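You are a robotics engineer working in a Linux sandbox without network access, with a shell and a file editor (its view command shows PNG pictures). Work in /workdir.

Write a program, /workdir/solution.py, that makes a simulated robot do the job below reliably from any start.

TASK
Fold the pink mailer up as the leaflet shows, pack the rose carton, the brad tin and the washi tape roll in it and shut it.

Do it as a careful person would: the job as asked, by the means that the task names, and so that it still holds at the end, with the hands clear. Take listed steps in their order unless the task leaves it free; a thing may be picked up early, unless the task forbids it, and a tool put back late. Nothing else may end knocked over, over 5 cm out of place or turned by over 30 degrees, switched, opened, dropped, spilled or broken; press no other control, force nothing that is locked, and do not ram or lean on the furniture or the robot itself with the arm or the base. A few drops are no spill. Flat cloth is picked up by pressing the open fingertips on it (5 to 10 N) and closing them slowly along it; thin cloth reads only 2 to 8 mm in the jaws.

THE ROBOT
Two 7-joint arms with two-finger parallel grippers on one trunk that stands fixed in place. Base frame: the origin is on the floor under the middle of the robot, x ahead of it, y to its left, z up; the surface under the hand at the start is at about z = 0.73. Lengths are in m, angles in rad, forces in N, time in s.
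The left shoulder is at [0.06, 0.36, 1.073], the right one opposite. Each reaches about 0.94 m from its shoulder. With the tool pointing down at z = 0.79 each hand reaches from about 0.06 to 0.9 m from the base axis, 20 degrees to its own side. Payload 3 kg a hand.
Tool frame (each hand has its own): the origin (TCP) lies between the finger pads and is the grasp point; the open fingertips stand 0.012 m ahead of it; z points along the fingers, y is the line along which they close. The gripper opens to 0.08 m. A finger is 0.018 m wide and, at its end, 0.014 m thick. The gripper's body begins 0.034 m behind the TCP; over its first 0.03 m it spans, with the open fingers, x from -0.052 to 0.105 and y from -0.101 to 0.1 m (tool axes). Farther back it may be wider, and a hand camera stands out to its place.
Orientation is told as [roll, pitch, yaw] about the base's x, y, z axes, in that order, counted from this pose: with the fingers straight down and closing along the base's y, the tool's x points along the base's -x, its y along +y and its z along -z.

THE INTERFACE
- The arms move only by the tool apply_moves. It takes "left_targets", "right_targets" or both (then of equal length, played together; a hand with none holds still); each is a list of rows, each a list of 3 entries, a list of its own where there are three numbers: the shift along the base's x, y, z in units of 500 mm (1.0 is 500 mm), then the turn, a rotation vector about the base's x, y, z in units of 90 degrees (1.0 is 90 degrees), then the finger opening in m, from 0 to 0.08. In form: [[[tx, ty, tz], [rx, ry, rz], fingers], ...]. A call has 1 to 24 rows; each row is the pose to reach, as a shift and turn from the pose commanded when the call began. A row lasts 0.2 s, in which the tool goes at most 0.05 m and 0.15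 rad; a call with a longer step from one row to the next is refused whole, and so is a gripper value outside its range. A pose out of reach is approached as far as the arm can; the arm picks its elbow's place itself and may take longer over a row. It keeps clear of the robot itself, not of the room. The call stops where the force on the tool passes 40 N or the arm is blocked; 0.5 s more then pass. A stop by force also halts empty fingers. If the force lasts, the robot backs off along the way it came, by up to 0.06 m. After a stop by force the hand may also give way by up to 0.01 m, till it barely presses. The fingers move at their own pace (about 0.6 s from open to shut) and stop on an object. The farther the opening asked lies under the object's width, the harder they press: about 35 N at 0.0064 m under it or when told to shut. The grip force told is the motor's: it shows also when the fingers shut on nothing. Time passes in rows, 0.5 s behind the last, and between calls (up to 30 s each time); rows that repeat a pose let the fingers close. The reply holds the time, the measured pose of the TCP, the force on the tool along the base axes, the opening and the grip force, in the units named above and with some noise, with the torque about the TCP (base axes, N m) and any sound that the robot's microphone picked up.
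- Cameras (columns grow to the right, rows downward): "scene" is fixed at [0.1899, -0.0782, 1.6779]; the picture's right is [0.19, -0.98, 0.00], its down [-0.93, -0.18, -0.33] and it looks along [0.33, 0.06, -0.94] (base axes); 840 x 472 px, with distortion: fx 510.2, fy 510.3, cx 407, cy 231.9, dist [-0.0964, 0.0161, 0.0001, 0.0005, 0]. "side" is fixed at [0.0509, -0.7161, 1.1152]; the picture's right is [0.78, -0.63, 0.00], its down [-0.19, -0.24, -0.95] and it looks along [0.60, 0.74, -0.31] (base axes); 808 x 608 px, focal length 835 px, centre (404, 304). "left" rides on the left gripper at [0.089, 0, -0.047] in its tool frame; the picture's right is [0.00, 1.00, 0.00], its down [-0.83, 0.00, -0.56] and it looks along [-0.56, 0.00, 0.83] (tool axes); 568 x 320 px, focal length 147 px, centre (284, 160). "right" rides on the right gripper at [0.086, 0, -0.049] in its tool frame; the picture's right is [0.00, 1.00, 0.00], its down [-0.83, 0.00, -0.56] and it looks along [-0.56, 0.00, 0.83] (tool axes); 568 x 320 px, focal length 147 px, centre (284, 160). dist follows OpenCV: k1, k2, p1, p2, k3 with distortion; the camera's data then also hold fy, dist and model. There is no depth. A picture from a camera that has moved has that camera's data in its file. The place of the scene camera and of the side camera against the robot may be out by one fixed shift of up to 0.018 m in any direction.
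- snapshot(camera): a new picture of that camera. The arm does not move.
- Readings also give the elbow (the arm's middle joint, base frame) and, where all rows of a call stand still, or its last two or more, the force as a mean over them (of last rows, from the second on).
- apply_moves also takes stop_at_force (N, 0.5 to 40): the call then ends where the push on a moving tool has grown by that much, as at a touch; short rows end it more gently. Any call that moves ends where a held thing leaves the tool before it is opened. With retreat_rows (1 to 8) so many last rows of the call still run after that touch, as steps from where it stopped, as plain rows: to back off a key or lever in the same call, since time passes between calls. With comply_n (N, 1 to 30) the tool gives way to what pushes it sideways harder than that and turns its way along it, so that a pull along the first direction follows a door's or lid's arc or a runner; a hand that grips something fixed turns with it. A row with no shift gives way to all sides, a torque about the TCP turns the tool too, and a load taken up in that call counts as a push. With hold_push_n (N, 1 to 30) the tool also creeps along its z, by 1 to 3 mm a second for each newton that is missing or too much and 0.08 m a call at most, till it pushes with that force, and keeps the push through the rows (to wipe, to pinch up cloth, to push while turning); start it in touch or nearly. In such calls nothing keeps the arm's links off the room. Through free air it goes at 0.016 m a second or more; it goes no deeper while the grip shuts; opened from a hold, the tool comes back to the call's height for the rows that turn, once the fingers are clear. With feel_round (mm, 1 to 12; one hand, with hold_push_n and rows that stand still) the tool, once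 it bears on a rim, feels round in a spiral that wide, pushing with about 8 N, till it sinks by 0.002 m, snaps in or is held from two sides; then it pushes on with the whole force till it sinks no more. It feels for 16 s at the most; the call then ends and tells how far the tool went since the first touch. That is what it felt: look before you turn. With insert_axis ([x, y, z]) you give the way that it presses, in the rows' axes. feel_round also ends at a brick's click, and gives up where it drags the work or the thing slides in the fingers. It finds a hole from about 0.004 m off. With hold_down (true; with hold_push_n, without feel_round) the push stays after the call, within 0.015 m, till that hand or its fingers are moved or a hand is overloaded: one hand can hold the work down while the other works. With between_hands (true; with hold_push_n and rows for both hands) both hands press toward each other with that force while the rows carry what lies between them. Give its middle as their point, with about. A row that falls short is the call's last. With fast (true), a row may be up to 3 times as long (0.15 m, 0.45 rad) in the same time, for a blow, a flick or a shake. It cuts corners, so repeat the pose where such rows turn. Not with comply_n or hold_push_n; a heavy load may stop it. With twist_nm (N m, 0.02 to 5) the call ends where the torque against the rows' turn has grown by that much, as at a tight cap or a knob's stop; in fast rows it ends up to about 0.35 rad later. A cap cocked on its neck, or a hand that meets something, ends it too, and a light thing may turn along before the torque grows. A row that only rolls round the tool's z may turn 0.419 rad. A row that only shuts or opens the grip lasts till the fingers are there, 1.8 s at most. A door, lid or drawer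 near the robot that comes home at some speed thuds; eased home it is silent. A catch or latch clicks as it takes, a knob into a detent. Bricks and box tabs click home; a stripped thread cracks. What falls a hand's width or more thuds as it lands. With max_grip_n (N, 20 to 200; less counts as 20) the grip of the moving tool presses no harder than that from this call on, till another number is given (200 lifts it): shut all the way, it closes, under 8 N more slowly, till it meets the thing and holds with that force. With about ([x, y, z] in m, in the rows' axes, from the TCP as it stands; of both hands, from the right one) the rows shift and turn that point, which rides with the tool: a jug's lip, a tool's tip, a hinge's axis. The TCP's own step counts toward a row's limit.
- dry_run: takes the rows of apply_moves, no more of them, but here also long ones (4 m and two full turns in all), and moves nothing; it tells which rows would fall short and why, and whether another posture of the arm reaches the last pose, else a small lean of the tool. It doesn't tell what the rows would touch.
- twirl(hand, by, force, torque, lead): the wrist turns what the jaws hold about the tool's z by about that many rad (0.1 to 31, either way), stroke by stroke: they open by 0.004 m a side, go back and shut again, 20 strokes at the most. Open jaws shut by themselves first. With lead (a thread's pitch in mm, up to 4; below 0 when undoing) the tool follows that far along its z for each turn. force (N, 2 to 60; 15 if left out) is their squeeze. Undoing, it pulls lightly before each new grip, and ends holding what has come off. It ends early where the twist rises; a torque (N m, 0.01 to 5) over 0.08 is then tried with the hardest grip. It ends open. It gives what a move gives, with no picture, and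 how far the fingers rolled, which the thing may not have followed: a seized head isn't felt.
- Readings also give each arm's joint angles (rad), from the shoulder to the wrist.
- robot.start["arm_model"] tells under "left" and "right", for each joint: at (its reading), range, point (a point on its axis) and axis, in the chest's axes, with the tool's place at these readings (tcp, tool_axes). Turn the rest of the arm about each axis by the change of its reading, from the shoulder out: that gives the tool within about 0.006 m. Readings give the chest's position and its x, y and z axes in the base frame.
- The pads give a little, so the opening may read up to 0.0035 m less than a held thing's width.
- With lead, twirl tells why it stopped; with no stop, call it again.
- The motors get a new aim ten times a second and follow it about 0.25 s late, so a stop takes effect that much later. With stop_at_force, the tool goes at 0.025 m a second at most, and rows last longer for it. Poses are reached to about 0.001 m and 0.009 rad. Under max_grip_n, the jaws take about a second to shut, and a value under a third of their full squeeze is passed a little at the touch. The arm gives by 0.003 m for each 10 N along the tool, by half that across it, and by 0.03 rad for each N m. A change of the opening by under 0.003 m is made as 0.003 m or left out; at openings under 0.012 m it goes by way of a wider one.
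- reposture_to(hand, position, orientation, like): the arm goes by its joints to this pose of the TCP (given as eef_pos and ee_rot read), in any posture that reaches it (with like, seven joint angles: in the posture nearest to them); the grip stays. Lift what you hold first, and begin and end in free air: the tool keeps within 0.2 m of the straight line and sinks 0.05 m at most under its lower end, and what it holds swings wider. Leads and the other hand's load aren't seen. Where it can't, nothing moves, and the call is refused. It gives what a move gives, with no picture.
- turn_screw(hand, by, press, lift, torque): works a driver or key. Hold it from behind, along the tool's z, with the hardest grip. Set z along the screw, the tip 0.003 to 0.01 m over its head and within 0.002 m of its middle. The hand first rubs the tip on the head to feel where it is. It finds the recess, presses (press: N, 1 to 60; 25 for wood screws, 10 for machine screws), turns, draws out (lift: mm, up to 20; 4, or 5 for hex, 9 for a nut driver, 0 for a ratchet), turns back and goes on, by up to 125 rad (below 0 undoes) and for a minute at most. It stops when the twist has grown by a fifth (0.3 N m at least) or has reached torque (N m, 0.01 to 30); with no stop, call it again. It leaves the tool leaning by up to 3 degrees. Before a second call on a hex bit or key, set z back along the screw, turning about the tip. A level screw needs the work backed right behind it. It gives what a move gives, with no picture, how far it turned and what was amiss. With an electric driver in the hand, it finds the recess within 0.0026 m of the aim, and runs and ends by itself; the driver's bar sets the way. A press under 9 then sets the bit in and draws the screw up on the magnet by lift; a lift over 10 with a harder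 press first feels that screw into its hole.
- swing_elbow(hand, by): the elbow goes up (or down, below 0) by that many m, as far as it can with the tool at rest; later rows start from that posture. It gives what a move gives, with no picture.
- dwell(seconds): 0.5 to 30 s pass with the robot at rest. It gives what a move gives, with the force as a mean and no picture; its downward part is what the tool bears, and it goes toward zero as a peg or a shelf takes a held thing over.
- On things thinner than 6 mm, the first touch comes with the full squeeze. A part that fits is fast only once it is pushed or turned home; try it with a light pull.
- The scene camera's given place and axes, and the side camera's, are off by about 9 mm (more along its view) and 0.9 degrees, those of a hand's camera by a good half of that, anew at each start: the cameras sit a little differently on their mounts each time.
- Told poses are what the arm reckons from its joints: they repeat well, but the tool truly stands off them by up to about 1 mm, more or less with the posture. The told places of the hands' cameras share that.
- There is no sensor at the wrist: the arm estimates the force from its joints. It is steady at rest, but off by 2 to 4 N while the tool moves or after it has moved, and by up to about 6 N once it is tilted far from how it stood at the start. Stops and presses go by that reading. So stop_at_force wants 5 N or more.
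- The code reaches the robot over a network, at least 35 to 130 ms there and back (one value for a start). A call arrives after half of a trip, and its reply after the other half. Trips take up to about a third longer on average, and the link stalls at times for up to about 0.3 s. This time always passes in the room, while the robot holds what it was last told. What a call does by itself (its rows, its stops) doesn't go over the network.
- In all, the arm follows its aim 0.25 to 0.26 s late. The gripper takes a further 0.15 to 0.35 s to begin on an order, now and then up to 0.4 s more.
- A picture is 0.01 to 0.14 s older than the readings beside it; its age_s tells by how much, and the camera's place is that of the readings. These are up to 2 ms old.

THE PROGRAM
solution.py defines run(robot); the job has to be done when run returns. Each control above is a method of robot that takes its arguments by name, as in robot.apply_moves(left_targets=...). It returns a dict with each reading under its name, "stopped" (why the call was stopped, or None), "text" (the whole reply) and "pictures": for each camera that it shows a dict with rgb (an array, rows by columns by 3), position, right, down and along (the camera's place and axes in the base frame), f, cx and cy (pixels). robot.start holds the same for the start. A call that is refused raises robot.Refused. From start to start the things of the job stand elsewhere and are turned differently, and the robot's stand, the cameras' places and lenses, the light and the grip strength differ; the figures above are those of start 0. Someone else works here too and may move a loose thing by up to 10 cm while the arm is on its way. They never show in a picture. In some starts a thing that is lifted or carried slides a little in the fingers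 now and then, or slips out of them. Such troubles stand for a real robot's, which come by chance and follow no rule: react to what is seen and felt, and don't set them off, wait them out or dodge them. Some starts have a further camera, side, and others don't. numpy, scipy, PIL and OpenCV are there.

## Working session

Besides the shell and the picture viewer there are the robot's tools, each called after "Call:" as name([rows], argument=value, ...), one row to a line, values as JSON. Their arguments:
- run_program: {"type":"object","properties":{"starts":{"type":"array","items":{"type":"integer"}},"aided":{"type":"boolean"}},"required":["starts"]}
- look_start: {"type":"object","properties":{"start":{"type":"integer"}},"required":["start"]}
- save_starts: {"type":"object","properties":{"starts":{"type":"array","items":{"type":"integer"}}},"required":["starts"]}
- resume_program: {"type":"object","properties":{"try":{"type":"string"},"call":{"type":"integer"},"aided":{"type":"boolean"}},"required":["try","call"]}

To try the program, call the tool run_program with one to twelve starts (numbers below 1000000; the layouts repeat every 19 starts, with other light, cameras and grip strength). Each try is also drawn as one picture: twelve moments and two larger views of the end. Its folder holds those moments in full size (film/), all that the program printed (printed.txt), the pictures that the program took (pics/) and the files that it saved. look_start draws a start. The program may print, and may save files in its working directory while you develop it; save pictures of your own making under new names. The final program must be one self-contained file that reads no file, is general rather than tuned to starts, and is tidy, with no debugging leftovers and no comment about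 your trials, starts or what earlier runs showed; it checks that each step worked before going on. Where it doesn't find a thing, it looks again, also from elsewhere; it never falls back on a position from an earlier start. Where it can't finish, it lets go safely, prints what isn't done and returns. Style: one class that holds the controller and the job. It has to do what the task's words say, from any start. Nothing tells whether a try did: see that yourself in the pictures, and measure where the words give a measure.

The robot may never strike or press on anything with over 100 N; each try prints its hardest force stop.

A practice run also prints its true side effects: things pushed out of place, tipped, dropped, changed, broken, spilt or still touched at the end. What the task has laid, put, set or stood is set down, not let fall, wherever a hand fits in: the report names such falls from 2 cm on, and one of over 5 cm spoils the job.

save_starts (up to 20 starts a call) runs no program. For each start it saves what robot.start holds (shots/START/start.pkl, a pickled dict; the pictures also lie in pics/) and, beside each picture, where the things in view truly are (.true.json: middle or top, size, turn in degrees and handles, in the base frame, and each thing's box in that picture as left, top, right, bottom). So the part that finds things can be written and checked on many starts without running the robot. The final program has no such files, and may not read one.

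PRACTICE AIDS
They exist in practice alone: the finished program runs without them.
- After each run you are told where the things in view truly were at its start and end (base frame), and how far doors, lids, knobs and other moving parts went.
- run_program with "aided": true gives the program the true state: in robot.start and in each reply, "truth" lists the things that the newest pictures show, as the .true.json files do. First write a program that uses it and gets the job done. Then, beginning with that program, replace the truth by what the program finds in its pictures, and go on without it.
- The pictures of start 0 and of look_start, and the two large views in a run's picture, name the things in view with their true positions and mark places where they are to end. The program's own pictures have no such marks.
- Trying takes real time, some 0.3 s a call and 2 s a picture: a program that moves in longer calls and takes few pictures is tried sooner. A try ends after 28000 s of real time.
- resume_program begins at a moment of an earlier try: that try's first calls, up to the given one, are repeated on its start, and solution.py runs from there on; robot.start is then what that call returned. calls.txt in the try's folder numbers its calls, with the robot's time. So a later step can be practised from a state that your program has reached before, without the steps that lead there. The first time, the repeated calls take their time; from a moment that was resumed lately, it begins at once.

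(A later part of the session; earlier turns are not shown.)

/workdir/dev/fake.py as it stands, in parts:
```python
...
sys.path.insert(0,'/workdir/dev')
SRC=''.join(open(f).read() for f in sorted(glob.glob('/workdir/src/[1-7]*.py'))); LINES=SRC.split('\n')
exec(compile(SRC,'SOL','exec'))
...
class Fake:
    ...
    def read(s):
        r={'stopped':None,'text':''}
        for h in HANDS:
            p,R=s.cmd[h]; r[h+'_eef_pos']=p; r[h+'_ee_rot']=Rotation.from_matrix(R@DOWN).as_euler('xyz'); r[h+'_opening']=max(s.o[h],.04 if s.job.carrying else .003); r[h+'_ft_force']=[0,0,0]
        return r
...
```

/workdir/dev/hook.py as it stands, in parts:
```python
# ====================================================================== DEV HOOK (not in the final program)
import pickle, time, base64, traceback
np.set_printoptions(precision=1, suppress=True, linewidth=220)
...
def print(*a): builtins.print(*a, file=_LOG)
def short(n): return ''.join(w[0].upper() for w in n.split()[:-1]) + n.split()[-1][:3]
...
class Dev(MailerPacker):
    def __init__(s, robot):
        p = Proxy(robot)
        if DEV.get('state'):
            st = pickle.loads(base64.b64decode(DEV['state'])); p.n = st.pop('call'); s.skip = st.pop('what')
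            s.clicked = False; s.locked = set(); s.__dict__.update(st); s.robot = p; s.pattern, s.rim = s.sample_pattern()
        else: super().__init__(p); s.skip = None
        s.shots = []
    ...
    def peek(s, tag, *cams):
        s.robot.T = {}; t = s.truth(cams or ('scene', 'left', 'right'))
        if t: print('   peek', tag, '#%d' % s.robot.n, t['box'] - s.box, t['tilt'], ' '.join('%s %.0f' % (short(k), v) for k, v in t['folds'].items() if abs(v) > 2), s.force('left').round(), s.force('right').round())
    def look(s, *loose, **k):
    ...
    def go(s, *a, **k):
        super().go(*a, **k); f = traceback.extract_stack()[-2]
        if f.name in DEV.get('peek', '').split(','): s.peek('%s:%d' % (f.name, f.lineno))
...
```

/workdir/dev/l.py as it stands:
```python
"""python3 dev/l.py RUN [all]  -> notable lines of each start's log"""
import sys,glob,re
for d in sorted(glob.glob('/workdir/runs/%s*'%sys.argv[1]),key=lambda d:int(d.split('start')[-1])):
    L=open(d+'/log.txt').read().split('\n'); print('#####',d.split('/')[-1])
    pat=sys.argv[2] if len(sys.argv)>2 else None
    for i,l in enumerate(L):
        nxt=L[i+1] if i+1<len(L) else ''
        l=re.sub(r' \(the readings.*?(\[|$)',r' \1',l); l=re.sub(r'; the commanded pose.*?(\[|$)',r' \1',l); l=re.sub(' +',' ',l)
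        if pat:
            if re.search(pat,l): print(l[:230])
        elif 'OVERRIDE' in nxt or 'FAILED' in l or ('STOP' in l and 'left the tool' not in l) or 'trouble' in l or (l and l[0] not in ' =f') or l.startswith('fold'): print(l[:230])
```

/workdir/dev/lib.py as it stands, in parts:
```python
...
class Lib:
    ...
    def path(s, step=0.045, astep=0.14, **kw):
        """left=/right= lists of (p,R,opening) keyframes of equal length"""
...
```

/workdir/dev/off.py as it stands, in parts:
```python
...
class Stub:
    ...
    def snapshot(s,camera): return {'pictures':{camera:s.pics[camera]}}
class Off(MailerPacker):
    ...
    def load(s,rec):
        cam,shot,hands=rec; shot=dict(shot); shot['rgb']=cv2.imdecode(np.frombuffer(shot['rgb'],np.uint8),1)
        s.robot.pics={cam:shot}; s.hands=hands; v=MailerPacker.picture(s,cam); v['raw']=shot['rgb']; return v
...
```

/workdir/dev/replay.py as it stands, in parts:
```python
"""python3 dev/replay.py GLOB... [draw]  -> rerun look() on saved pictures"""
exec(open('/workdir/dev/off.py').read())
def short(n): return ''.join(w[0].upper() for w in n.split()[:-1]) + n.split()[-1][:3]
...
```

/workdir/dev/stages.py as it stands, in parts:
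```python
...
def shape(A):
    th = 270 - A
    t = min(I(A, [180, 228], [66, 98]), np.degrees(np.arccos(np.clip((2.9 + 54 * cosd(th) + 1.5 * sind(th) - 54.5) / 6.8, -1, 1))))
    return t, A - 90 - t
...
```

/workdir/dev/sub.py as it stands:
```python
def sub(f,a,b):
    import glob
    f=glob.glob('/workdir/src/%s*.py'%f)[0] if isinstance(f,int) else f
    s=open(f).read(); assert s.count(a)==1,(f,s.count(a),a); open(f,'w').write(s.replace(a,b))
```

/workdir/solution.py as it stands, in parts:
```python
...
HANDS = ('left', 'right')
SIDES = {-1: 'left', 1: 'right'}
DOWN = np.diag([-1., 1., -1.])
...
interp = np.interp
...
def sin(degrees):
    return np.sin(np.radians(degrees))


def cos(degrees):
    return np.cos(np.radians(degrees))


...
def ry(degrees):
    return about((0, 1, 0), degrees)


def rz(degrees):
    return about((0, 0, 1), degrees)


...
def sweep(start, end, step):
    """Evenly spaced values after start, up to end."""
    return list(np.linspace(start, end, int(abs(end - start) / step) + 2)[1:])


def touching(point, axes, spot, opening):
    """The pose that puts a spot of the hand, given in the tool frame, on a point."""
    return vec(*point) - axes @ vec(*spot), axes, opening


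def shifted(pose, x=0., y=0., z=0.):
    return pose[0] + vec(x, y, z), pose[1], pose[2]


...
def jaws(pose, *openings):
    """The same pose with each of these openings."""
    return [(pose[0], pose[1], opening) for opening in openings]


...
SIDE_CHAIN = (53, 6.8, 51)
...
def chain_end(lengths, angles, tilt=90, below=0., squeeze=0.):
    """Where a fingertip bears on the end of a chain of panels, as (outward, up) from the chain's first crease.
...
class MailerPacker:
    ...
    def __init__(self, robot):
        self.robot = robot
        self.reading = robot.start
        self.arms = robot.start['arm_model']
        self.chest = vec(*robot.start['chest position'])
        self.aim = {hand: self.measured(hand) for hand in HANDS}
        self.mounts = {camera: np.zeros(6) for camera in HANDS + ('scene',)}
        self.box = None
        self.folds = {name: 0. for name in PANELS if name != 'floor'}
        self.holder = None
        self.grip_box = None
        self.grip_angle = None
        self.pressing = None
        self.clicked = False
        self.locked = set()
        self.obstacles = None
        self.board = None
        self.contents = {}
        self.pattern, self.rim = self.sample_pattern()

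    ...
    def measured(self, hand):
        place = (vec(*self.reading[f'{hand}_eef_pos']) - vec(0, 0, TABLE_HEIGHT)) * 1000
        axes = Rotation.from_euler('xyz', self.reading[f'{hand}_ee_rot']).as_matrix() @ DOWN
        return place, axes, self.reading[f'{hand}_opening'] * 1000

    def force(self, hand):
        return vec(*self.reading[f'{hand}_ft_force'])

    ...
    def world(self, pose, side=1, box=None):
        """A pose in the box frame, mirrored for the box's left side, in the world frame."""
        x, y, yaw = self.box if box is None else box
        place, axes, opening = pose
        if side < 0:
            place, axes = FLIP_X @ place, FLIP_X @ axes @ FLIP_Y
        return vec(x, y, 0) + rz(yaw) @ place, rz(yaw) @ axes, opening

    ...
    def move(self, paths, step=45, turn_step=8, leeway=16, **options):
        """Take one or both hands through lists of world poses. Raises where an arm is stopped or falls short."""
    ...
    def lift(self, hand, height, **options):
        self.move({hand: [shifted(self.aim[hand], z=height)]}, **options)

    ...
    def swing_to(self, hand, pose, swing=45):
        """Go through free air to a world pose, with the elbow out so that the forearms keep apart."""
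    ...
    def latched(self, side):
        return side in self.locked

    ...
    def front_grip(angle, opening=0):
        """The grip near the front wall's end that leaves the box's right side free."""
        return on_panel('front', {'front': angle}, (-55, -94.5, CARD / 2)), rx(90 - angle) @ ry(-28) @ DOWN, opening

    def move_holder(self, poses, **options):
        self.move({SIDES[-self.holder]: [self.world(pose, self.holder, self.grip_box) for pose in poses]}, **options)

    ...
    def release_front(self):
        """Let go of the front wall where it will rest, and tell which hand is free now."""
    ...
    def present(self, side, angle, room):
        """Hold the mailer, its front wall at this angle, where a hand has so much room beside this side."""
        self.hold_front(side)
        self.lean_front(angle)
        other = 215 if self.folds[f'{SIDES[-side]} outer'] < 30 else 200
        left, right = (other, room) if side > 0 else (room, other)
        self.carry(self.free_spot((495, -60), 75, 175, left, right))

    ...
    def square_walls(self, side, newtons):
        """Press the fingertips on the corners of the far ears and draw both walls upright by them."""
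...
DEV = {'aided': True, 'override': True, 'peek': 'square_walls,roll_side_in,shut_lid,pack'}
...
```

```bash
cd /workdir; ls runs/062_start0 | grep -v look_; ls runs/062_start0/pics | head -5; ls runs/062_start0/pics | wc -l; tail -3 runs/062_start0/calls.txt; for s in 0 1 2 5 13; do echo "## $s"; grep -A22 "roll the right wall in" runs/062_start$s/log.txt | head -24 | cut -c1-200 | grep -v "1035\|1036"; done; df -h /workdir | tail -1; nproc
```

```text
calls.txt
film
film.png
find_0018.pkl
log.txt
pics
printed.txt
solution.py
state_0018_turn_the_blank.pkl
state_0031_raise_the_front_wall.pkl
state_0062_raise_the_back_wall.pkl
state_0116_fold_the_right_ears_in.pkl
state_0142_fold_the_left_ears_in.pkl
state_0172_raise_the_left_wall.pkl
state_0193_raise_the_right_wall.pkl
state_0225_roll_the_right_wall_in.pkl
000_left.json
000_left.png
000_right.json
000_right.png
000_scene.json
280
421 557.4 s snapshot
422 559.4 s apply_moves
423 561.4 s apply_moves
## 0
== #225 t=354 roll the right wall in
  #229 t=355 carry 0.1s q=0.85  [ 495. -190.  -91.] tilt 1 moved [-0.1  2.1  0.2] err [ 0.1 -2.1 -0.1] |  | Rout 42+7
  #247 t=373 square_walls 0.1s q=0.79  [ 495. -188.  -90.]  moved [-0.1  4.1  1.1] err [ 1.6 -1.3  0.6] | fro 80 bac 72 | RFear 90+5
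   peek square_walls:999 #260 [-1.6  1.3 -1.6] 0 fro 93 LFear 89 LBear 87 Lout 34 RFear 89 RBear 89 Rout 88 Rtop 74 Rinn 15 [-4.  1. 17.] [1. 2. 4.]
   #261 force [17.  4.] [roll_side_in:1041 square_walls:1001]
   #263 STOP stopped in row 9 (right hand): the held thing left the tool; the commanded pose is now the measured one [roll_side_in:1043]
   #264 STOP stopped in row 4 (right hand): the held thing left the tool; the commanded pose is now the measured one [roll_side_in:1043]
   peek roll_side_in:1043 #268 [-0.6  0.3 -1.6] 0 fro 92 LFear 90 LBear 87 Lout 34 RFear 90 RBear 90 Rout 90 Rtop 69 Rinn 111 [-1. -1. 16.] [1. 2. 0.]
   #273 force [17. 27.] [roll_side_in:1044 seat:1025 press_down:251]
   #274 force [17. 30.] [roll_side_in:1044 seat:1025 press_down:251]
  #285 t=415 square_walls 1.2s q=0.68  [ 495. -190.  -90.]  moved [-1.6 -0.7 -0.6] err [ 2.9 -1.3  1. ] | fro 81 bac 81 | RFear 89+6 RBear 89+6
   peek square_walls:999 #299 [-2.9  1.3 -1. ] 0 fro 92 LFear 98 LBear 90 Lout 34 RFear 90 RBear 90 Rout 90 Rtop 69 Rinn 106 [-2. -3. 18.] [ 0. -0.  2.]
   #300 force [21.  2.] [roll_side_in:1049 square_walls:1001]
   peek roll_side_in:1050 #304 [-1.9  0.3 -1. ] 0 fro 92 LFear 98 LBear 91 Lout 34 RFear 90 RBear 90 Rout 90 Rtop 68 Rinn 111 [-2. -1. 23.] [1. 4. 0.]
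   #313 force [23. 31.] [roll_side_in:1051 seat:1025 press_down:251]
   #315 force [23. 29.] [roll_side_in:1051 seat:1027]
roll the right wall in: the tab did not click home
   peek trouble #325 [-0.9  0.3 -1. ] 0 fro 77 bac 79 lid -48 LFear 88 RFear 87 RBear 83 Rout 51 Rtop 44 Rinn 66 [-0. -1. -0.] [-0.  1.  0.]
  #335 t=465 recover 0.4s q=0.87  [ 497. -191.  -90.]  moved [-0.9  0.3 -1. ] err [ 0.2 -1.2  0.6] | LFear 88 LBear 82 Lwin -1 Lout 34 Ltop 1 Linn 1 RBear 83 Rwin 0 Rout 51 Rtop 44 Rinn 66 | RBear 83+
     OVERRIDE
  #340 t=469 hold_front 0.1s q=0.76  [ 497. -191.  -90.]  moved [-0.2  1.2 -0.6] err [ 0.  -1.6  0.8] | fro 77 | 
  #346 t=474 carry 0.1s q=0.73  [ 497. -193.  -91.] tilt 1 moved [-0.  -0.4 -1.8] err [ 0.7 -1.8  0.7] |  | RFear 87+9
## 1
== #234 t=364 roll the right wall in
  #238 t=365 carry 0.1s q=0.86  [500. -70. -92.] tilt 1 moved [-0.2  2.4 -0.9] err [ 0.1 -2.5  1. ] |  | 
  #256 t=382 square_walls 0.1s q=0.76  [500. -68. -90.]  moved [-0.1  4.5  1. ] err [ 0.9 -1.2  0.3] | fro 80 bac 72 | RFear 89+6
   peek square_walls:999 #268 [ 0.1  1.2 -1.3] 0 fro 93 LFear 90 LBear 88 Lout 41 RFear 89 RBear 89 Rout 88 Rtop 75 Rinn 14 [-1. -1. 17.] [-0.  0.  3.]
   #269 force [17.  3.] [roll_side_in:1041 square_walls:1001]
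   peek roll_side_in:1043 #274 [ 0.1  0.2 -1.3] 0 fro 92 LFear 91 LBear 89 Lout 41 RFear 90 RBear 90 Rout 90 Rtop 69 Rinn 111 [-1. -1. 16.] [0. 4. 1.]
   #283 force [18. 32.] [roll_side_in:1044 seat:1025 press_down:251]
   #285 STOP stopped in row 1 (right hand): the force on the tool passed its limit at 40 N (the readings are from after the stop); the commanded pose is now the me [roll_side_in:1044 seat:1027]
roll the right wall in: stopped in row 1 (right hand): the force on the tool passed its limit at 40 N (the readings are from after the stop); the commanded pose is now the measured one
   peek trouble #288 [ 1.1 -0.8 -1.3] 0 fro 92 LFear 90 LBear 86 Lout 41 RFear 90 RBear 90 Rout 90 Rtop 70 Rinn 107 [ 1. -1.  3.] [-2.  0.  1.]
  #298 t=429 recover 2.2s q=0.14 FAILED [419. -99. -62.] tilt 42 moved [-81.9 -29.8  27.7] err [ 81.9  29.8 -27.7] | fro 77 LFear 86 LBear 82 Lwin -0 Ltop 1 Linn 1 RFear 86 RBear 82 Rout 51 Rtop 44 Ri
     OVERRIDE
  #303 t=436 hold_front 1.3s q=0.03 FAILED [419. -99. -62.] tilt 42 moved [0. 0. 0.] err [0. 0. 0.] | fro 77 | 
     OVERRIDE
roll the right wall in: the jaws did not close on the card
   peek trouble #308 [49. 46. 39.] 0 fro 76 bac 72 lid -44 LFear 86 LBear 82 Lout 40 RFear 86 Rinn 65 [ 0. -1. -1.] [-1.  0. -0.]
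  #318 t=452 recover 0.5s q=0.91  [468. -53. -23.]  moved [49. 46. 39.] err [-0.6  1.   0.3] | fro 76 bac 72 lid -44 tuc 1 LFear 86 LBear 82 Lwin -0 Lout 40 Ltop 1 Linn 1 Rwin 0 | 
  #323 t=458 hold_front 0.1s q=0.83  [468. -53. -23.]  moved [ 0.6 -1.  -0.3] err [ 0.7 -0.4  0.8] | fro 76 | Rinn 65-6
  #330 t=466 carry 0.1s q=0.84  [500. -69. -91.] tilt 1 moved [ 0.  1. -1.] err [ 0.2 -1.  -0.1] |  | Rinn 65-6
roll the right wall in: stopped in row 17 (right hand): the force on the tool passed its limit at 57 N (the readings are from after the stop); the commanded pose is now the measured one
   peek trouble #337 [3.8 7.  0.1] 0 fro 86 LFear 86 LBear 82 Lout 39 RFear 86 RBear 82 Rout 49 Rtop 81 Rinn 29 [0. 1. 0.] [-1. -2.  3.]
## 2
== #237 t=371 roll the right wall in
  #241 t=372 carry 0.1s q=0.82  [495. -60. -92.]  moved [ 0.8  0.7 -0.8] err [-0.6 -0.7  0.8] |  | Rout 41+5
  #259 t=390 square_walls 0.1s q=0.75  [494. -58. -90.]  moved [-0.4  2.7  1.2] err [ 1.6 -1.7  0.3] | fro 81 bac 73 | RFear 91+4 RBear 101-6 Rout 89+5 Rtop 72-5
   peek square_walls:999 #271 [-0.6  1.7 -1.3] 0 fro 93 LFear 88 LBear 88 Lout 39 RFear 89 RBear 89 Rout 89 Rtop 75 Rinn 15 [-2.  2. 21.] [ 1. -1.  2.]
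   #272 force [18.  3.] [roll_side_in:1041 square_walls:1001]
   #274 STOP stopped in row 15 (right hand): the held thing left the tool; the commanded pose is now the measured one [roll_side_in:1043]
   peek roll_side_in:1043 #278 [ 0.4 -0.3 -1.3] 0 fro 92 LFear 87 LBear 87 Lout 38 RFear 90 RBear 90 Rout 90 Rtop 70 Rinn 110 [-2. -1. 16.] [ 0.  2. -0.]
   #287 force [18. 28.] [roll_side_in:1044 seat:1025 press_down:251]
  #297 t=433 square_walls 0.1s q=0.79  [496. -60. -91.]  moved [ 0.4 -0.3 -1.3] err [ 0.7 -2.4  0.3] | fro 92 bac 91 | RFear 90+5 RBear 90+6 Rout 90+5
   #308 force [27.  9.] [square_walls:997 pin_down:719 press_down:251]
   peek square_walls:999 #312 [-0.7  2.4 -0.3] 0 fro 92 LFear 105 LBear 101 Lout 38 RFear 90 RBear 90 Rout 90 Rtop 71 Rinn 107 [-1.  3. 22.] [0. 1. 9.]
   #313 force [21.  9.] [roll_side_in:1049 square_walls:1001]
   #314 STOP stopped in row 3 (right hand): the held thing left the tool; the commanded pose is now the measured one [roll_side_in:1050]
   peek roll_side_in:1050 #318 [-1.7 -0.6 -0.3] 2 fro 92 LFear 101 LBear 96 Lout 38 RFear 90 RBear 90 Rout 90 Rtop 70 Rinn 110 [-0. -0. 21.] [ 2.  2. -0.]
   #327 force [23. 31.] [roll_side_in:1051 seat:1025 press_down:251]
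roll the right wall in: the tab did not click home
   peek trouble #339 [-1.7 -0.6 -0.3] 0 fro 82 bac 90 lid -49 RFear 90 RBear 90 Rout 90 Rtop 70 Rinn 108 [-0. -1.  3.] [ 0. -0. -0.]
  #349 t=485 recover 0.4s q=0.90  [495. -63. -91.]  moved [-1.7 -0.6 -0.3] err [ 2.2 -0.7  0.2] | LFear 86 Lwin -1 Lout 38 Ltop 1 Linn 1 RFear 90 RBear 90 Rwin 0 Rout 90 Rtop 70 Rinn 108 | LFear 86-5 
  #354 t=489 hold_front 0.1s q=0.81  [495. -63. -91.]  moved [-2.2  0.7 -0.2] err [ 0.9 -1.8  0.5] | fro 82 | LFear 86-6
  #361 t=494 carry 0.1s q=0.74  [495. -60. -92.] tilt 1 moved [ 0.  0. -2.] err [-0.4 -0.7  0.8] |  | LFear 86-9 RFear 90+5
     OVERRIDE
## 5
== #266 t=428 roll the right wall in
  #270 t=429 carry 1.1s q=0.67  [495. -61. -92.] tilt 1 moved [0. 0. 0.] err [ 0.3 -4.2  0.9] |  | 
     OVERRIDE
  #288 t=448 square_walls 0.1s q=0.79  [495. -59. -90.]  moved [0. 2. 2.] err [ 1.5 -1.   0.3] | fro 80 bac 73 | RFear 89+7 Rtop 73-5
   peek square_walls:999 #298 [-0.5  2.  -1.3] 0 fro 93 LFear 90 LBear 87 Lout 37 RFear 89 RBear 89 Rout 88 Rtop 76 Rinn 15 [-2.  2. 13.] [-0.  1.  2.]
   #299 force [16.  2.] [roll_side_in:1041 square_walls:1001]
   #301 STOP stopped in row 15 (right hand): the held thing left the tool; the commanded pose is now the measured one [roll_side_in:1043]
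   peek roll_side_in:1043 #305 [-0.5  1.  -1.3] 0 fro 92 LFear 92 LBear 89 Lout 37 RFear 90 RBear 90 Rout 90 Rtop 69 Rinn 111 [-2. -1. 17.] [-0.  6.  2.]
   #313 force [16. 27.] [roll_side_in:1044 seat:1025 press_down:251]
  #323 t=488 square_walls 0.1s q=0.81  [496. -60. -90.]  moved [-0.5  0.  -0.3] err [ 1.3 -1.7  0.2] | fro 92 bac 92 | RFear 90+6 RBear 90+6
   peek square_walls:999 #338 [-2.3  1.7 -0.2] 0 fro 92 LFear 103 LBear 100 Lout 37 RFear 90 RBear 90 Rout 90 Rtop 70 Rinn 107 [ 3.  0. 19.] [-1.  2.  8.]
   #339 force [21.  8.] [roll_side_in:1049 square_walls:1001]
   peek roll_side_in:1050 #343 [-2.3 -0.3 -0.2] 1 fro 92 LFear 101 LBear 98 Lout 37 RFear 90 RBear 90 Rout 90 Rtop 70 Rinn 110 [ 2.  1. 21.] [-1.  4. -2.]
   #344 STOP stopped in row 1 (right hand): the held thing left the tool; the commanded pose is now the measured one [roll_side_in:1051 seat:1023 press_down:251]
   #353 force [22. 30.] [roll_side_in:1051 seat:1025 press_down:251]
   #355 force [22. 28.] [roll_side_in:1051 seat:1027]
roll the right wall in: the tab did not click home
   peek trouble #365 [-2.3 -1.3  0.8] 0 fro 77 bac 81 lid -49 LFear 86 RFear 87 RBear 83 Rout 51 Rtop 45 Rinn 66 [-0. -1. -2.] [1. 0. 1.]
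  #375 t=540 recover 0.5s q=0.87  [495. -63. -89.]  moved [-2.3 -1.3  0.8] err [-0.4  0.6 -0.1] | LBear 82 Lwin -1 Lout 37 Ltop 1 Linn 1 RFear 87 RBear 83 Rwin 0 Rout 51 Rtop 45 Rinn 66 | RFear 87+10 
     OVERRIDE
  #380 t=545 hold_front 0.1s q=0.78  [495. -63. -89.]  moved [ 0.4 -0.6  0.1] err [-0.7 -0.5 -0.1] | fro 77 | 
  #386 t=550 carry 0.1s q=0.76  [494. -65. -91.]  moved [-0.3 -1.5 -1.9] err [-0.   1.8 -0.2] |  | 
## 13
== #240 t=382 roll the right wall in
  #244 t=383 carry 0.1s q=0.69  [494. -62. -92.]  moved [-0.7 -1.1 -0. ] err [ 0.1  1.6 -0. ] |  | 
  #262 t=401 square_walls 0.1s q=0.71  [493. -59. -90.]  moved [-1.1  1.4  2. ] err [ 1.5 -2.6  0.5] | fro 82 bac 74 | RFear 90+5 RBear 102-7 Rinn 18+5
     OVERRIDE
   peek square_walls:999 #273 [0. 0. 0.] 0 fro 92 LFear 93 LBear 93 Lout 37 RFear 90 RBear 90 Rout 90 Rtop 73 Rinn 17 [-0.  2. 14.] [ 1. -0.  1.]
   #274 force [17.  2.] [roll_side_in:1041 square_walls:1001]
   peek roll_side_in:1043 #279 [0. 1. 0.] 0 fro 92 LFear 96 LBear 95 Lout 37 RFear 90 RBear 90 Rout 90 Rtop 70 Rinn 110 [ 1.  3. 15.] [1. 3. 1.]
   #287 force [17. 28.] [roll_side_in:1044 seat:1025 press_down:251]
  #297 t=441 square_walls 0.1s q=0.75  [493. -59. -90.]  moved [ 0.  0. -0.] err [ 1.9 -2.7  0.3] | fro 92 bac 92 | RBear 90+13
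     OVERRIDE
   peek square_walls:999 #310 [0. 0. 0.] 0 fro 92 LFear 102 LBear 100 Lout 37 RFear 90 RBear 90 Rout 90 Rtop 70 Rinn 107 [ 2.  2. 19.] [-2.  2.  8.]
   #311 force [21.  8.] [roll_side_in:1049 square_walls:1001]
   peek roll_side_in:1050 #315 [ 0. -1.  0.] 0 fro 92 LFear 102 LBear 99 Lout 37 RFear 90 RBear 90 Rout 90 Rtop 70 Rinn 110 [ 1.  4. 20.] [-0.  1. -1.]
   #323 force [23. 29.] [roll_side_in:1051 seat:1025 press_down:251]
roll the right wall in: the tab did not click home
   peek trouble #335 [ 0. -2.  0.] 0 fro 77 bac 81 lid -49 LFear 87 RFear 87 RBear 83 Rout 52 Rtop 45 Rinn 66 [ 1.  2. -2.] [-1. -0. -1.]
  #345 t=489 recover 0.5s q=0.86  [493. -61. -90.]  moved [ 0. -2. -0.] err [0.7 0.5 0.1] | LFear 87 Lwin -2 Lout 37 Ltop 1 Linn 1 RFear 87 RBear 83 Rwin -0 Rout 52 Rtop 45 Rinn 66 | RBear 83+6 Rout 5
     OVERRIDE
  #350 t=494 hold_front 0.1s q=0.74  [493. -61. -90.]  moved [-0.7 -0.5 -0.1] err [ 0.1 -0.4  0.2] | fro 77 | 
  #356 t=499 carry 0.1s q=0.68  [492. -62. -92.]  moved [-1.1 -0.6 -2.2] err [ 0.   1.  -0.4] |  | 
roll the right wall in: stopped in row 17 (right hand): the force on the tool passed its limit at 53 N (the readings are from after the stop); the commanded pose is now the measured one
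/dev/vda        252G  3.4G   78G   5% /
2
```

```bash
cd /workdir; cat > dev/b.py <<'EOF'
"""python3 dev/b.py [final | aided override norecover until=... state=GLOB[,GLOB] extra=FILE]"""
import sys, glob, base64, pickle, zlib, json, os
import numpy as np
src=''.join(open(f).read()+('\n' if i<6 else '') for i,f in enumerate(sorted(glob.glob('/workdir/src/[1-7]*.py'))))
src=src.replace('\n\n\n\nclass','\n\n\nclass').replace('\n\n\n    # ---','\n\n    # ---')
if sys.argv[1:]!=['final']:
    D={}
    for a in sys.argv[1:]:
        k,_,v=a.partition('='); D[k]=v or True
    if 'state' in D:
        S=[]
        for g in D['state'].split(','):
            for f in sorted(glob.glob('/workdir/runs/'+g)):
                st=pickle.load(open(f,'rb')); d=os.path.dirname(f); n=d.split('start')[-1]
                if st.get('obstacles') is not None and len(st['obstacles'])==2: st['obstacles']=(st['obstacles'][0],st['obstacles'][1][0,0],0)
                key=json.load(open(sorted(glob.glob('/workdir/runs/*_start%s/pics/*_scene.json'%n))[0]))['position']
                print('resume at',f[14:]); S.append((key,base64.b64encode(zlib.compress(pickle.dumps(st))).decode()))
        D['state']=S
    src+='\n\nDEV = %r\n'%D+open('/workdir/dev/hook.py').read()
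    if 'extra' in D: src+='\n'+open('/workdir/'+D['extra']).read()
open('/workdir/solution.py','w').write(src)
compile(src,'solution.py','exec')
EOF
python3 - <<'EOF'
import sys; sys.path.insert(0,'/workdir/dev')
from sub import sub
f='/workdir/dev/hook.py'
sub(f,"import pickle, time, base64, traceback","import pickle, time, base64, traceback, zlib")
sub(f,"st = pickle.loads(base64.b64decode(DEV['state'])); p.n = st.pop('call'); s.skip = st.pop('what')",
"""eye = (robot.start.get('pictures') or {}).get('scene'); extra = 0
            if eye is None: eye = robot.snapshot(camera='scene')['pictures']['scene']; extra = 1
            st = pickle.loads(zlib.decompress(base64.b64decode(min(DEV['state'], key=lambda k: np.linalg.norm(np.subtract(k[0], eye['position'])))[1]))); p.n = st.pop('call') + extra; s.skip = st.pop('what')
            if st['obstacles'] is not None:
                b, c, _ = st['obstacles']; st['obstacles'] = b, c + np.dstack([*np.meshgrid(5. * np.arange(b.shape[1]), 5. * np.arange(b.shape[0])), np.zeros(b.shape)])""")
sub(f,"""' '.join('%s %.0f' % (short(k), v) for k, v in t['folds'].items() if abs(v) > 2), s.force('left').round(), s.force('right').round())""",
"""' '.join('%s %.*f' % (short(k), 1 if DEV.get('fine') else 0, v) for k, v in t['folds'].items() if abs(v) > 2 and re.search(DEV.get('only', ''), short(k))), s.force('left').round(), s.force('right').round(),
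                    *(['%s z%.1f o%.1f g%.0f' % (h[0], s.measured(h)[0][2], s.measured(h)[2], s.reading[h + '_grasp_force']) for h in HANDS] if DEV.get('fine') else []))""")
EOF
cat runs/062_start0/pics/000_scene.json | head -20; python3 -c "
import json,glob
for n in (0,1,2,5,13,3): print(json.load(open('/workdir/runs/062_start%d/pics/000_scene.json'%n))['position'])"
cat > dev/xa.py <<'EOF'
def roll_side_in(self, side):
    def straddling(x, z, tilt, opening, reach=0):
        return touching((x, -15, z), ry(tilt) @ rz(90) @ DOWN, (0, opening / 2 + reach, 12), opening)
    def lifting(angle, gap=0):
        bend, tilt = interp(angle, (25, 45, 80, 90), (10, 14, 50, 82)), interp(angle, (25, 60), (22, 36))
        out, up = chain_end(SIDE_CHAIN, (angle, .75 * bend, .25 * bend), tilt, 10)
        return straddling(83.2 + out + gap, up, tilt, interp(angle, (25, 60), (20, 52)), 14)
    def tucking(heading):
        clearing = np.degrees(np.arccos(np.clip((54 * cos(270 - heading) + 1.5 * sin(270 - heading) - 51.6) / 6.8, -1, 1)))
        top = min(interp(heading, (180, 228), (66, 98)), clearing)
        out, up = chain_end((53, 6.8, 39), (90, top, heading - 90 - top))
        tilt = interp(heading, (180, 215, 248), (36, 18, 0))
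        return straddling(83.2 + out, up, tilt, (1.5 - out) / cos(tilt))
    hand, first = SIDES[side], not self.latched(-side)
    self.present(side, 88, 285 if side < 0 else 345)
    self.swing_to(hand, self.world(shifted(lifting(30, 20), z=60), side), 35)
    self.move_holder([shifted(self.front_grip(self.grip_angle), z=-4)], step=3)
    self.go(hand, [lifting(30, 20)] + [lifting(angle) for angle in [30] + sweep(30, 90, 4.5)], side)
    self.go(hand, [tucking(heading) for heading in (176, 178, 180, 180)], side, step=10)
    self.folds.update({f'{hand} outer': 91, f'{hand} top': 68, f'{hand} inner': 20, f'{hand} front ear': 95, f'{hand} back ear': 95})
    self.release_front()
    self.square_walls(side, 18)
    self.peek('squared')
    unloaded, self.clicked = self.force(hand)[2], False
    self.go(hand, [tucking(heading) for heading in sweep(180, 248, 4)], side); self.peek('248')
    self.go(hand, [tucking(heading) for heading in sweep(248, 262, 2)], side); self.peek('262')
    self.go(hand, [tucking(heading) for heading in [270] * 3], side); self.peek('270')
    for i in range(9):
        self.lift(hand, -2 if i < 3 else -1); self.peek('down %d' % i, 'left', 'scene')
        if self.clicked or self.force(hand)[2] > unloaded + 12: break
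    z = self.aim[hand]
    for o in (13, 10, 13, 8.5, 13, 10.5):
        if self.clicked: break
        self.move({hand: jaws(z, o, o, o)}); self.peek('o %.1f' % o, 'left', 'scene')
    if not self.clicked:
        self.move({hand: jaws(z, 13, 13, 9.5, 9.5, 9.5)}); other = SIDES[-side]
        self.pressing = None; o = self.measured(other)[2]
        self.move({other: jaws(self.aim[other], o + 4, o + 4, o + 4)}); self.peek('walls eased')
        for i in range(6):
            self.lift(hand, -1); self.peek('down %d' % i, 'left', 'scene')
            if self.clicked or self.force(hand)[2] > unloaded + 26: break
    raise SystemExit
Dev.roll_side_in = roll_side_in
EOF
python3 dev/b.py aided override norecover fine only='fro|bac|R' state='062_start0/state_*roll_the_right*,062_start2/state_*roll_the_right*,062_start5/state_*roll_the_right*' extra=dev/xa.py; ls -la solution.py
```

```text
{"position": [0.1899, -0.0782, 1.6779], "right": [0.1893, -0.9819, 0.0], "down": [-0.9263, -0.1786, -0.3317], "along": [0.3257, 0.0628, -0.9434], "f": 510.2, "cx": 407.0, "cy": 231.9, "fy": 510.3, "dist": [-0.0964, 0.0161, 0.0001, 0.0005, 0], "model": "radial", "age_s": 0.052}[0.1899, -0.0782, 1.6779]
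[0.3654, 0.0441, 1.6837]
[0.3009, 0.1102, 1.7002]
[0.0232, 0.0382, 2.0005]
[0.5686, 0.0244, 1.7469]
[0.3496, -0.0191, 1.7204]
resume at 062_start0/state_0225_roll_the_right_wall_in.pkl
resume at 062_start2/state_0237_roll_the_right_wall_in.pkl
resume at 062_start5/state_0266_roll_the_right_wall_in.pkl
-rw-r--r-- 1 agent agent 98706 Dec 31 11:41 solution.py
```

Call:
resume_program(try="062_start0", call=225, aided=true)

```text
start 0: the program ran to its end; ended at 403 s after 55 calls; force stops 1, the hardest at 40 N; side effects: swap box left front ear is still touched; swap box left back ear is still touched; swap box right side is still touched; swap box right inner is still touched; picture: runs/063_start0/film.png
truly, at the start (base frame, m): pink mailer middle [0.452, -0.186, 0.731], turned -123.0 degrees; rose carton middle [0.551, 0.249, 0.746], turned 22.0 degrees; pink mailer inside top [0.455, -0.188, 0.733], turned -123.0 degrees; brad tin middle [0.576, 0.162, 0.746], turned 16.0 degrees; washi tape roll middle [0.6, 0.075, 0.746], turned 16.0 degrees; small project board middle [0.576, 0.162, 0.733], turned 16.0 degrees; pink mailer right lid wing middle [0.533, -0.346, 0.731], turned to 0.0 degrees (shut 90.0, open 0.0); pink mailer lid middle [0.582, -0.269, 0.731], turned to -0.0 degrees (shut 90.0, open 0.0); pink mailer tuck flap middle [0.643, -0.308, 0.731], turned to -0.0 degrees (shut 90.0, open 0.0); pink mailer back wall middle [0.518, -0.228, 0.731], turned to -0.0 degrees (shut 90.0, open 0.0); pink mailer right back ear middle [0.461, -0.313, 0.731], turned to 0.0 degrees (shut 90.0, open 0.0); pink mailer left lid wing middle [0.631, -0.193, 0.731], turned to 0.0 degrees (shut 90.0, open 0.0); pink mailer left back ear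 middle [0.571, -0.141, 0.731], turned to 0.0 degrees (shut 90.0, open 0.0); pink mailer right outer wall middle [0.392, -0.278, 0.731], turned to -0.0 degrees (shut 90.0, open 0.0); pink mailer right wall top middle [0.376, -0.303, 0.731], turned to -0.0 degrees (shut 90.0, open 0.0); pink mailer right inner wall middle [0.361, -0.328, 0.731], turned to -0.0 degrees (shut 90.0, open 0.0)
truly, at the end (base frame, m): pink mailer middle [0.495, -0.19, 0.732], turned -91.0 degrees; rose carton middle [0.551, 0.249, 0.746], turned 22.0 degrees; pink mailer inside top [0.499, -0.19, 0.733], turned -91.0 degrees; brad tin middle [0.576, 0.162, 0.746], turned 16.0 degrees; washi tape roll middle [0.6, 0.075, 0.746], turned 16.0 degrees; pink mailer right inner wall middle [0.494, -0.265, 0.761], turned to 105.8 degrees (shut 90.0, open 0.0); pink mailer right outer wall middle [0.494, -0.273, 0.758], turned to 89.7 degrees (shut 90.0, open 0.0); pink mailer right front ear middle [0.466, -0.27, 0.756], turned to 89.5 degrees (shut 90.0, open 0.0); pink mailer right wall top middle [0.494, -0.27, 0.786], turned to 69.9 degrees (shut 90.0, open 0.0); pink mailer right back ear middle [0.524, -0.27, 0.757], turned to 89.5 degrees (shut 90.0, open 0.0); pink mailer left front ear middle [0.468, -0.11, 0.756], turned to 90.9 degrees (shut 90.0, open 0.0); pink mailer left back ear middle [0.526, -0.11, 0.757], turned to 88.2 degrees (shut 90.0, open 0.0); pink mailer left outer wall middle [0.496, -0.085, 0.748], turned to 37.6 degrees (shut 90.0, open 0.0); pink mailer left wall top middle [0.497, -0.062, 0.766], turned to 1.3 degrees (shut 90.0, open 0.0); pink mailer left inner wall middle [0.497, -0.04, 0.784], turned to 1.3 degrees (shut 90.0, open 0.0); pink mailer front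 wall middle [0.444, -0.189, 0.758], turned to 91.6 degrees (shut 90.0, open 0.0)
truly, parts that move: pink mailer right lid wing turns from 90 (shut) to 0 (open) degrees: 0 at the start, 0 to 0.1 on the way, 0 at the end; pink mailer lid turns from 90 (shut) to 0 (open) degrees: -0 at the start, -63.4 to 36 on the way, -41.5 at the end; pink mailer tuck flap turns from 90 (shut) to 0 (open) degrees: -0 at the start, -0 to 4.4 on the way, 1.3 at the end; pink mailer back wall turns from 90 (shut) to 0 (open) degrees: -0 at the start, -0 to 148.5 on the way, 71.3 at the end; pink mailer right back ear turns from 90 (shut) to 0 (open) degrees: 0 at the start, -10 to 116.5 on the way, 89.5 at the end; pink mailer left lid wing turns from 90 (shut) to 0 (open) degrees: 0 at the start, -1 to 1 on the way, -0.9 at the end; pink mailer left back ear turns from 90 (shut) to 0 (open) degrees: 0 at the start, -25.2 to 112.9 on the way, 88.2 at the end; pink mailer right outer wall turns from 90 (shut) to 0 (open) degrees: -0 at the start, -0 to 90.9 on the way, 89.7 at the end
dev end
```

Call:
resume_program(try="062_start2", call=237, aided=true)

```text
start 2: the program ran to its end; ended at 436 s after 92 calls; force stops 0; side effects: swap box left front ear is still touched; swap box left back ear is still touched; swap box right side is still touched; swap box right inner is still touched; swap box right roll is still touched; picture: runs/064_start2/film.png
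truly, at the start (base frame, m): pink mailer middle [0.393, -0.012, 0.731], turned -97.0 degrees; rose carton middle [0.567, 0.254, 0.746], turned -95.0 degrees; pink mailer inside top [0.397, -0.012, 0.733], turned -97.0 degrees; brad tin middle [0.479, 0.271, 0.746], turned -101.0 degrees; washi tape roll middle [0.39, 0.288, 0.746], turned -101.0 degrees; pink mailer right lid wing middle [0.535, -0.121, 0.731], turned to 0.0 degrees (shut 90.0, open 0.0); pink mailer tuck flap middle [0.618, -0.04, 0.731], turned to -0.0 degrees (shut 90.0, open 0.0); pink mailer lid middle [0.546, -0.031, 0.731], turned to -0.0 degrees (shut 90.0, open 0.0); pink mailer right back ear middle [0.456, -0.123, 0.731], turned to 0.0 degrees (shut 90.0, open 0.0); small project board middle [0.479, 0.271, 0.733], turned -101.0 degrees; pink mailer back wall middle [0.47, -0.021, 0.731], turned to -0.0 degrees (shut 90.0, open 0.0); pink mailer left lid wing middle [0.558, 0.059, 0.731], turned to 0.0 degrees (shut 90.0, open 0.0); mailer leaflet middle [0.778, 0.091, 0.863], turned -95.0 degrees; pink mailer right outer wall middle [0.379, -0.121, 0.731], turned to -0.0 degrees (shut 90.0, open 0.0); pink mailer right wall top middle [0.375, -0.15, 0.731], turned to -0.0 degrees (shut 90.0, open 0.0); pink mailer right inner wall middle [0.372, -0.179, 0.731], turned to -0.0 degrees (shut 90.0, open 0.0)
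truly, at the end (base frame, m): pink mailer middle [0.496, -0.059, 0.731], turned -91.0 degrees; rose carton middle [0.567, 0.254, 0.746], turned -95.0 degrees; pink mailer inside top [0.5, -0.06, 0.733], turned -91.0 degrees; brad tin middle [0.479, 0.271, 0.746], turned -101.0 degrees; washi tape roll middle [0.39, 0.288, 0.746], turned -101.0 degrees; pink mailer right outer wall middle [0.494, -0.143, 0.758], turned to 89.6 degrees (shut 90.0, open 0.0); pink mailer right inner wall middle [0.494, -0.136, 0.76], turned to 100.0 degrees (shut 90.0, open 0.0); pink mailer right front ear middle [0.465, -0.139, 0.756], turned to 89.5 degrees (shut 90.0, open 0.0); pink mailer right wall top middle [0.494, -0.14, 0.785], turned to 80.2 degrees (shut 90.0, open 0.0); pink mailer right back ear middle [0.524, -0.14, 0.757], turned to 89.5 degrees (shut 90.0, open 0.0); pink mailer left front ear middle [0.469, 0.023, 0.756], turned to 85.9 degrees (shut 90.0, open 0.0); pink mailer left back ear middle [0.528, 0.021, 0.757], turned to 85.4 degrees (shut 90.0, open 0.0); pink mailer left outer wall middle [0.499, 0.045, 0.748], turned to 37.2 degrees (shut 90.0, open 0.0); pink mailer left wall top middle [0.499, 0.069, 0.766], turned to 1.3 degrees (shut 90.0, open 0.0); pink mailer left inner wall middle [0.5, 0.091, 0.784], turned to 1.3 degrees (shut 90.0, open 0.0); pink mailer front wall middle [0.445, -0.058, 0.758], turned to 90.8 degrees (shut 90.0, open 0.0)
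truly, parts that move: pink mailer right lid wing turns from 90 (shut) to 0 (open) degrees: 0 at the start, 0 to 0.1 on the way, 0.1 at the end; pink mailer tuck flap turns from 90 (shut) to 0 (open) degrees: -0 at the start, -0 to 4.5 on the way, 1.3 at the end; pink mailer lid turns from 90 (shut) to 0 (open) degrees: -0 at the start, -66.8 to 37.8 on the way, -43.4 at the end; pink mailer right back ear turns from 90 (shut) to 0 (open) degrees: 0 at the start, -16.4 to 113 on the way, 89.5 at the end; pink mailer back wall turns from 90 (shut) to 0 (open) degrees: -0 at the start, -0 to 150.4 on the way, 72.5 at the end; pink mailer left lid wing turns from 90 (shut) to 0 (open) degrees: 0 at the start, -1.5 to 1.3 on the way, -1.4 at the end; pink mailer right outer wall turns from 90 (shut) to 0 (open) degrees: -0 at the start, -0.1 to 90.8 on the way, 89.6 at the end; pink mailer right wall top turns from 90 (shut) to 0 (open) degrees: -0 at the start, -0 to 80.2 on the way, 80.2 at the end
dev end
```

```bash
cd /workdir; ls -lt --time-style=full-iso runs | head -4; python3 dev/l.py 06[3-9] 'peek|click|STOP|Trace|Error'
```

```text
total 308
drwxr-xr-x 4 agent agent 4096 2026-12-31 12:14:45.728971966 +0000 064_start2
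drwxr-xr-x 4 agent agent 4096 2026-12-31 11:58:32.656936401 +0000 063_start0
drwxr-xr-x 4 agent agent 4096 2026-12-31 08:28:00.804474717 +0000 062_start3
##### 063_start0
 peek squared #254 [-0.9 1.6 -1.6] 0 fro 91.5 RFear 89.5 RBear 89.5 Rout 89.9 Rtop 72.0 Rinn 15.1 [-5. -0. 17.] [ 0. -0. 2.] l z61.2 o39.3 g1 r z52.0 o58.0 g0
 peek 248 #258 [-0.9 1.6 -1.6] 0 fro 91.5 RFear 89.9 RBear 89.9 Rout 90.4 Rtop 99.1 Rinn 58.1 [-4. -1. 16.] [-1. 2. 5.] l z61.1 o39.3 g0 r z31.8 o23.9 g5
 peek 262 #262 [-0.9 1.6 -1.6] 0 fro 91.5 RFear 89.4 RBear 89.4 Rout 89.0 Rtop 85.6 Rinn 79.1 [-5. -0. 16.] [2. 6. 4.] l z61.1 o39.3 g0 r z32.0 o19.1 g19
 peek 270 #266 [-0.9 1.6 -1.6] 0 fro 91.6 RFear 89.5 RBear 89.5 Rout 90.0 Rtop 70.3 Rinn 109.7 [-4. -1. 16.] [0. 1. 5.] l z61.2 o39.1 g0 r z32.2 o9.7 g5
 #267 STOP stopped in row 1 (right hand): the held thing left the tool [roll_side_in:1449]
 peek down 0 #270 [-0.9 1.6 -1.6] 0 fro 91.6 RFear 89.5 RBear 89.5 Rout 90.0 Rtop 70.3 Rinn 109.8 [-3. -1. 17.] [-2. 3. 7.] l z61.1 o39.1 g0 r z30.3 o9.2 g35
 peek down 1 #273 [-0.9 1.6 -1.6] 0 fro 91.6 RFear 89.5 RBear 89.5 Rout 90.0 Rtop 70.3 Rinn 109.8 [-2. -1. 17.] [-3. 2. 14.] l z61.1 o39.1 g0 r z30.3 o9.2 g34
 peek down 2 #276 [-0.9 1.6 -1.6] 0 fro 91.6 RFear 89.5 RBear 89.5 Rout 90.0 Rtop 70.4 Rinn 109.7 [-2. -1. 17.] [-6. 1. 19.] l z61.1 o39.1 g0 r z30.2 o9.2 g34
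 #277 STOP stopped in row 2 (left hand): the force on the tool passed its limit at 40 N [fold_box:1275 roll_side_in:1454]
 peek trouble #280 [-0.9 -0.4 -1.6] 0 fro 91.6 RFear 89.5 RBear 89.5 Rout 89.6 Rtop 70.1 Rinn 105.0 [ 1. -3. 4.] [0. 1. 1.] l z62.6 o39.1 g0 r z30.2 o14.1 g3
##### 064_start2
 peek squared #265 [-0.5 1.1 -1.3] 0 fro 92.8 RFear 89.4 RBear 89.4 Rout 88.5 Rtop 74.7 Rinn 14.9 [-1. -1. 17.] [ 1. -1. 3.] l z61.2 o38.9 g2 r z52.3 o57.1 g0
 peek 248 #269 [-0.5 1.1 -1.3] 0 fro 91.6 RFear 89.4 RBear 89.4 Rout 88.3 Rtop 77.1 Rinn 83.8 [-2. 0. 17.] [-0. 3. 0.] l z61.2 o38.9 g2 r z31.4 o24.4 g1
 #270 STOP stopped in row 8 (right hand): the held thing left the tool [roll_side_in:1446]
 peek 262 #274 [ 0.5 0.1 -2.3] 0 fro 91.5 RFear 89.4 RBear 89.4 Rout 89.2 Rtop 73.4 Rinn 99.0 [-1. 0. 16.] [ 1. 4. -1.] l z61.1 o38.9 g2 r z30.6 o14.9 g4
 #275 STOP stopped in row 3 (right hand): the held thing left the tool [roll_side_in:1447]
 peek 270 #279 [ 0.5 -0.9 -1.3] 0 fro 91.6 RFear 89.5 RBear 89.5 Rout 90.0 Rtop 68.6 Rinn 111.4 [ 1. 0. 18.] [ 2. 1. -1.] l z60.8 o38.6 g1 r z30.4 o9.2 g32
 peek down 0 #282 [ 0.5 -0.9 -1.3] 0 fro 91.6 RFear 89.6 RBear 89.6 Rout 90.1 Rtop 68.6 Rinn 111.5 [ 1. -0. 18.] [ 0. -0. 3.] l z60.8 o38.6 g1 r z29.7 o9.2 g33
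 peek down 1 #285 [ 0.5 -0.9 -1.3] 0 fro 91.6 RFear 89.6 RBear 89.6 Rout 90.1 Rtop 68.5 Rinn 111.5 [ 1. -1. 17.] [-1. -1. 11.] l z60.8 o38.6 g1 r z29.7 o9.2 g33
 peek down 2 #288 [ 0.5 -0.9 -1.3] 0 fro 91.6 RFear 89.6 RBear 89.6 Rout 90.1 Rtop 68.6 Rinn 111.5 [ 1. -1. 17.] [-3. -2. 16.] l z60.8 o38.6 g1 r z29.7 o9.2 g33
 peek o 13.0 #291 [ 0.5 -0.9 -1.3] 0 fro 91.6 RFear 89.5 RBear 89.5 Rout 89.8 Rtop 67.8 Rinn 108.9 [ 1. -0. 18.] [ 0. 1. -1.] l z60.8 o38.3 g0 r z29.7 o13.5 g1
 peek o 10.0 #294 [ 0.5 -0.9 -1.3] 0 fro 91.6 RFear 89.6 RBear 89.6 Rout 90.1 Rtop 68.1 Rinn 111.8 [ 1. 0. 18.] [ 0. 1. -1.] l z60.7 o38.3 g0 r z29.8 o9.2 g13
 peek o 13.0 #297 [ 0.5 -0.9 -1.3] 0 fro 91.6 RFear 89.5 RBear 89.5 Rout 89.8 Rtop 67.7 Rinn 108.7 [ 1. -0. 18.] [ 0. 0. -1.] l z60.7 o38.3 g0 r z30.0 o13.5 g1
 peek o 8.5 #300 [ 0.5 -0.9 -1.3] 0 fro 91.6 RFear 89.6 RBear 89.6 Rout 90.1 Rtop 68.1 Rinn 111.9 [ 1. 0. 18.] [ 1. -0. -1.] l z60.7 o38.3 g0 r z30.0 o9.2 g18
 peek o 13.0 #303 [ 0.5 -0.9 -1.3] 0 fro 91.6 RFear 89.5 RBear 89.5 Rout 89.8 Rtop 67.6 Rinn 108.8 [ 1. -0. 18.] [ 1. 1. -1.] l z60.7 o38.3 g0 r z30.1 o13.5 g0
 peek o 10.5 #306 [ 0.5 -0.9 -1.3] 0 fro 91.6 RFear 89.5 RBear 89.5 Rout 90.0 Rtop 68.1 Rinn 111.1 [ 1. -0. 18.] [ 0. 2. -0.] l z60.7 o38.3 g0 r z29.2 o10.9 g1
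 peek walls eased #311 [ 0.5 -0.9 -1.3] 0 fro 90.5 RFear 89.6 RBear 89.6 Rout 90.1 Rtop 68.2 Rinn 111.8 [ 1. 0. 18.] [ 1. -1. -1.] l z61.3 o41.9 g0 r z29.5 o9.6 g3
 peek down 0 #314 [ 0.5 -0.9 -1.3] 0 fro 90.7 RFear 89.5 RBear 89.5 Rout 90.0 Rtop 69.9 Rinn 110.2 [ 1. -0. 18.] [-0. -2. 3.] l z61.3 o41.9 g0 r z25.0 o9.9 g2
 peek down 1 #317 [ 0.5 -0.9 -1.3] 0 fro 90.7 RFear 89.5 RBear 89.5 Rout 89.9 Rtop 71.2 Rinn 108.9 [ 1. -0. 18.] [ 1. -1. 5.] l z61.3 o41.9 g0 r z24.1 o9.9 g2
 peek down 2 #320 [ 0.5 -0.9 -1.3] 0 fro 90.7 RFear 89.5 RBear 89.5 Rout 89.9 Rtop 72.1 Rinn 108.1 [ 1. -0. 18.] [ 0. -1. 7.] l z61.3 o41.9 g0 r z24.1 o9.9 g2
 peek down 3 #323 [ 0.5 -0.9 -1.3] 0 fro 90.8 RFear 89.5 RBear 89.5 Rout 89.8 Rtop 74.8 Rinn 105.4 [ 1. -0. 18.] [-0. -1. 9.] l z61.3 o41.9 g0 r z23.8 o9.9 g2
 peek down 4 #326 [ 0.5 0.1 -1.3] 0 fro 90.8 RFear 89.5 RBear 89.5 Rout 89.7 Rtop 78.7 Rinn 101.5 [ 1. 0. 18.] [-1. -1. 11.] l z61.5 o41.9 g0 r z23.4 o9.9 g3
 #327 heard: click
 peek down 5 #329 [ 0.5 0.1 -1.3] 0 fro 90.8 RFear 89.5 RBear 89.5 Rout 89.6 Rtop 80.2 Rinn 100.0 [ 1. 0. 18.] [-2. -1. 12.] l z61.5 o41.9 g0 r z23.2 o9.9 g4
```

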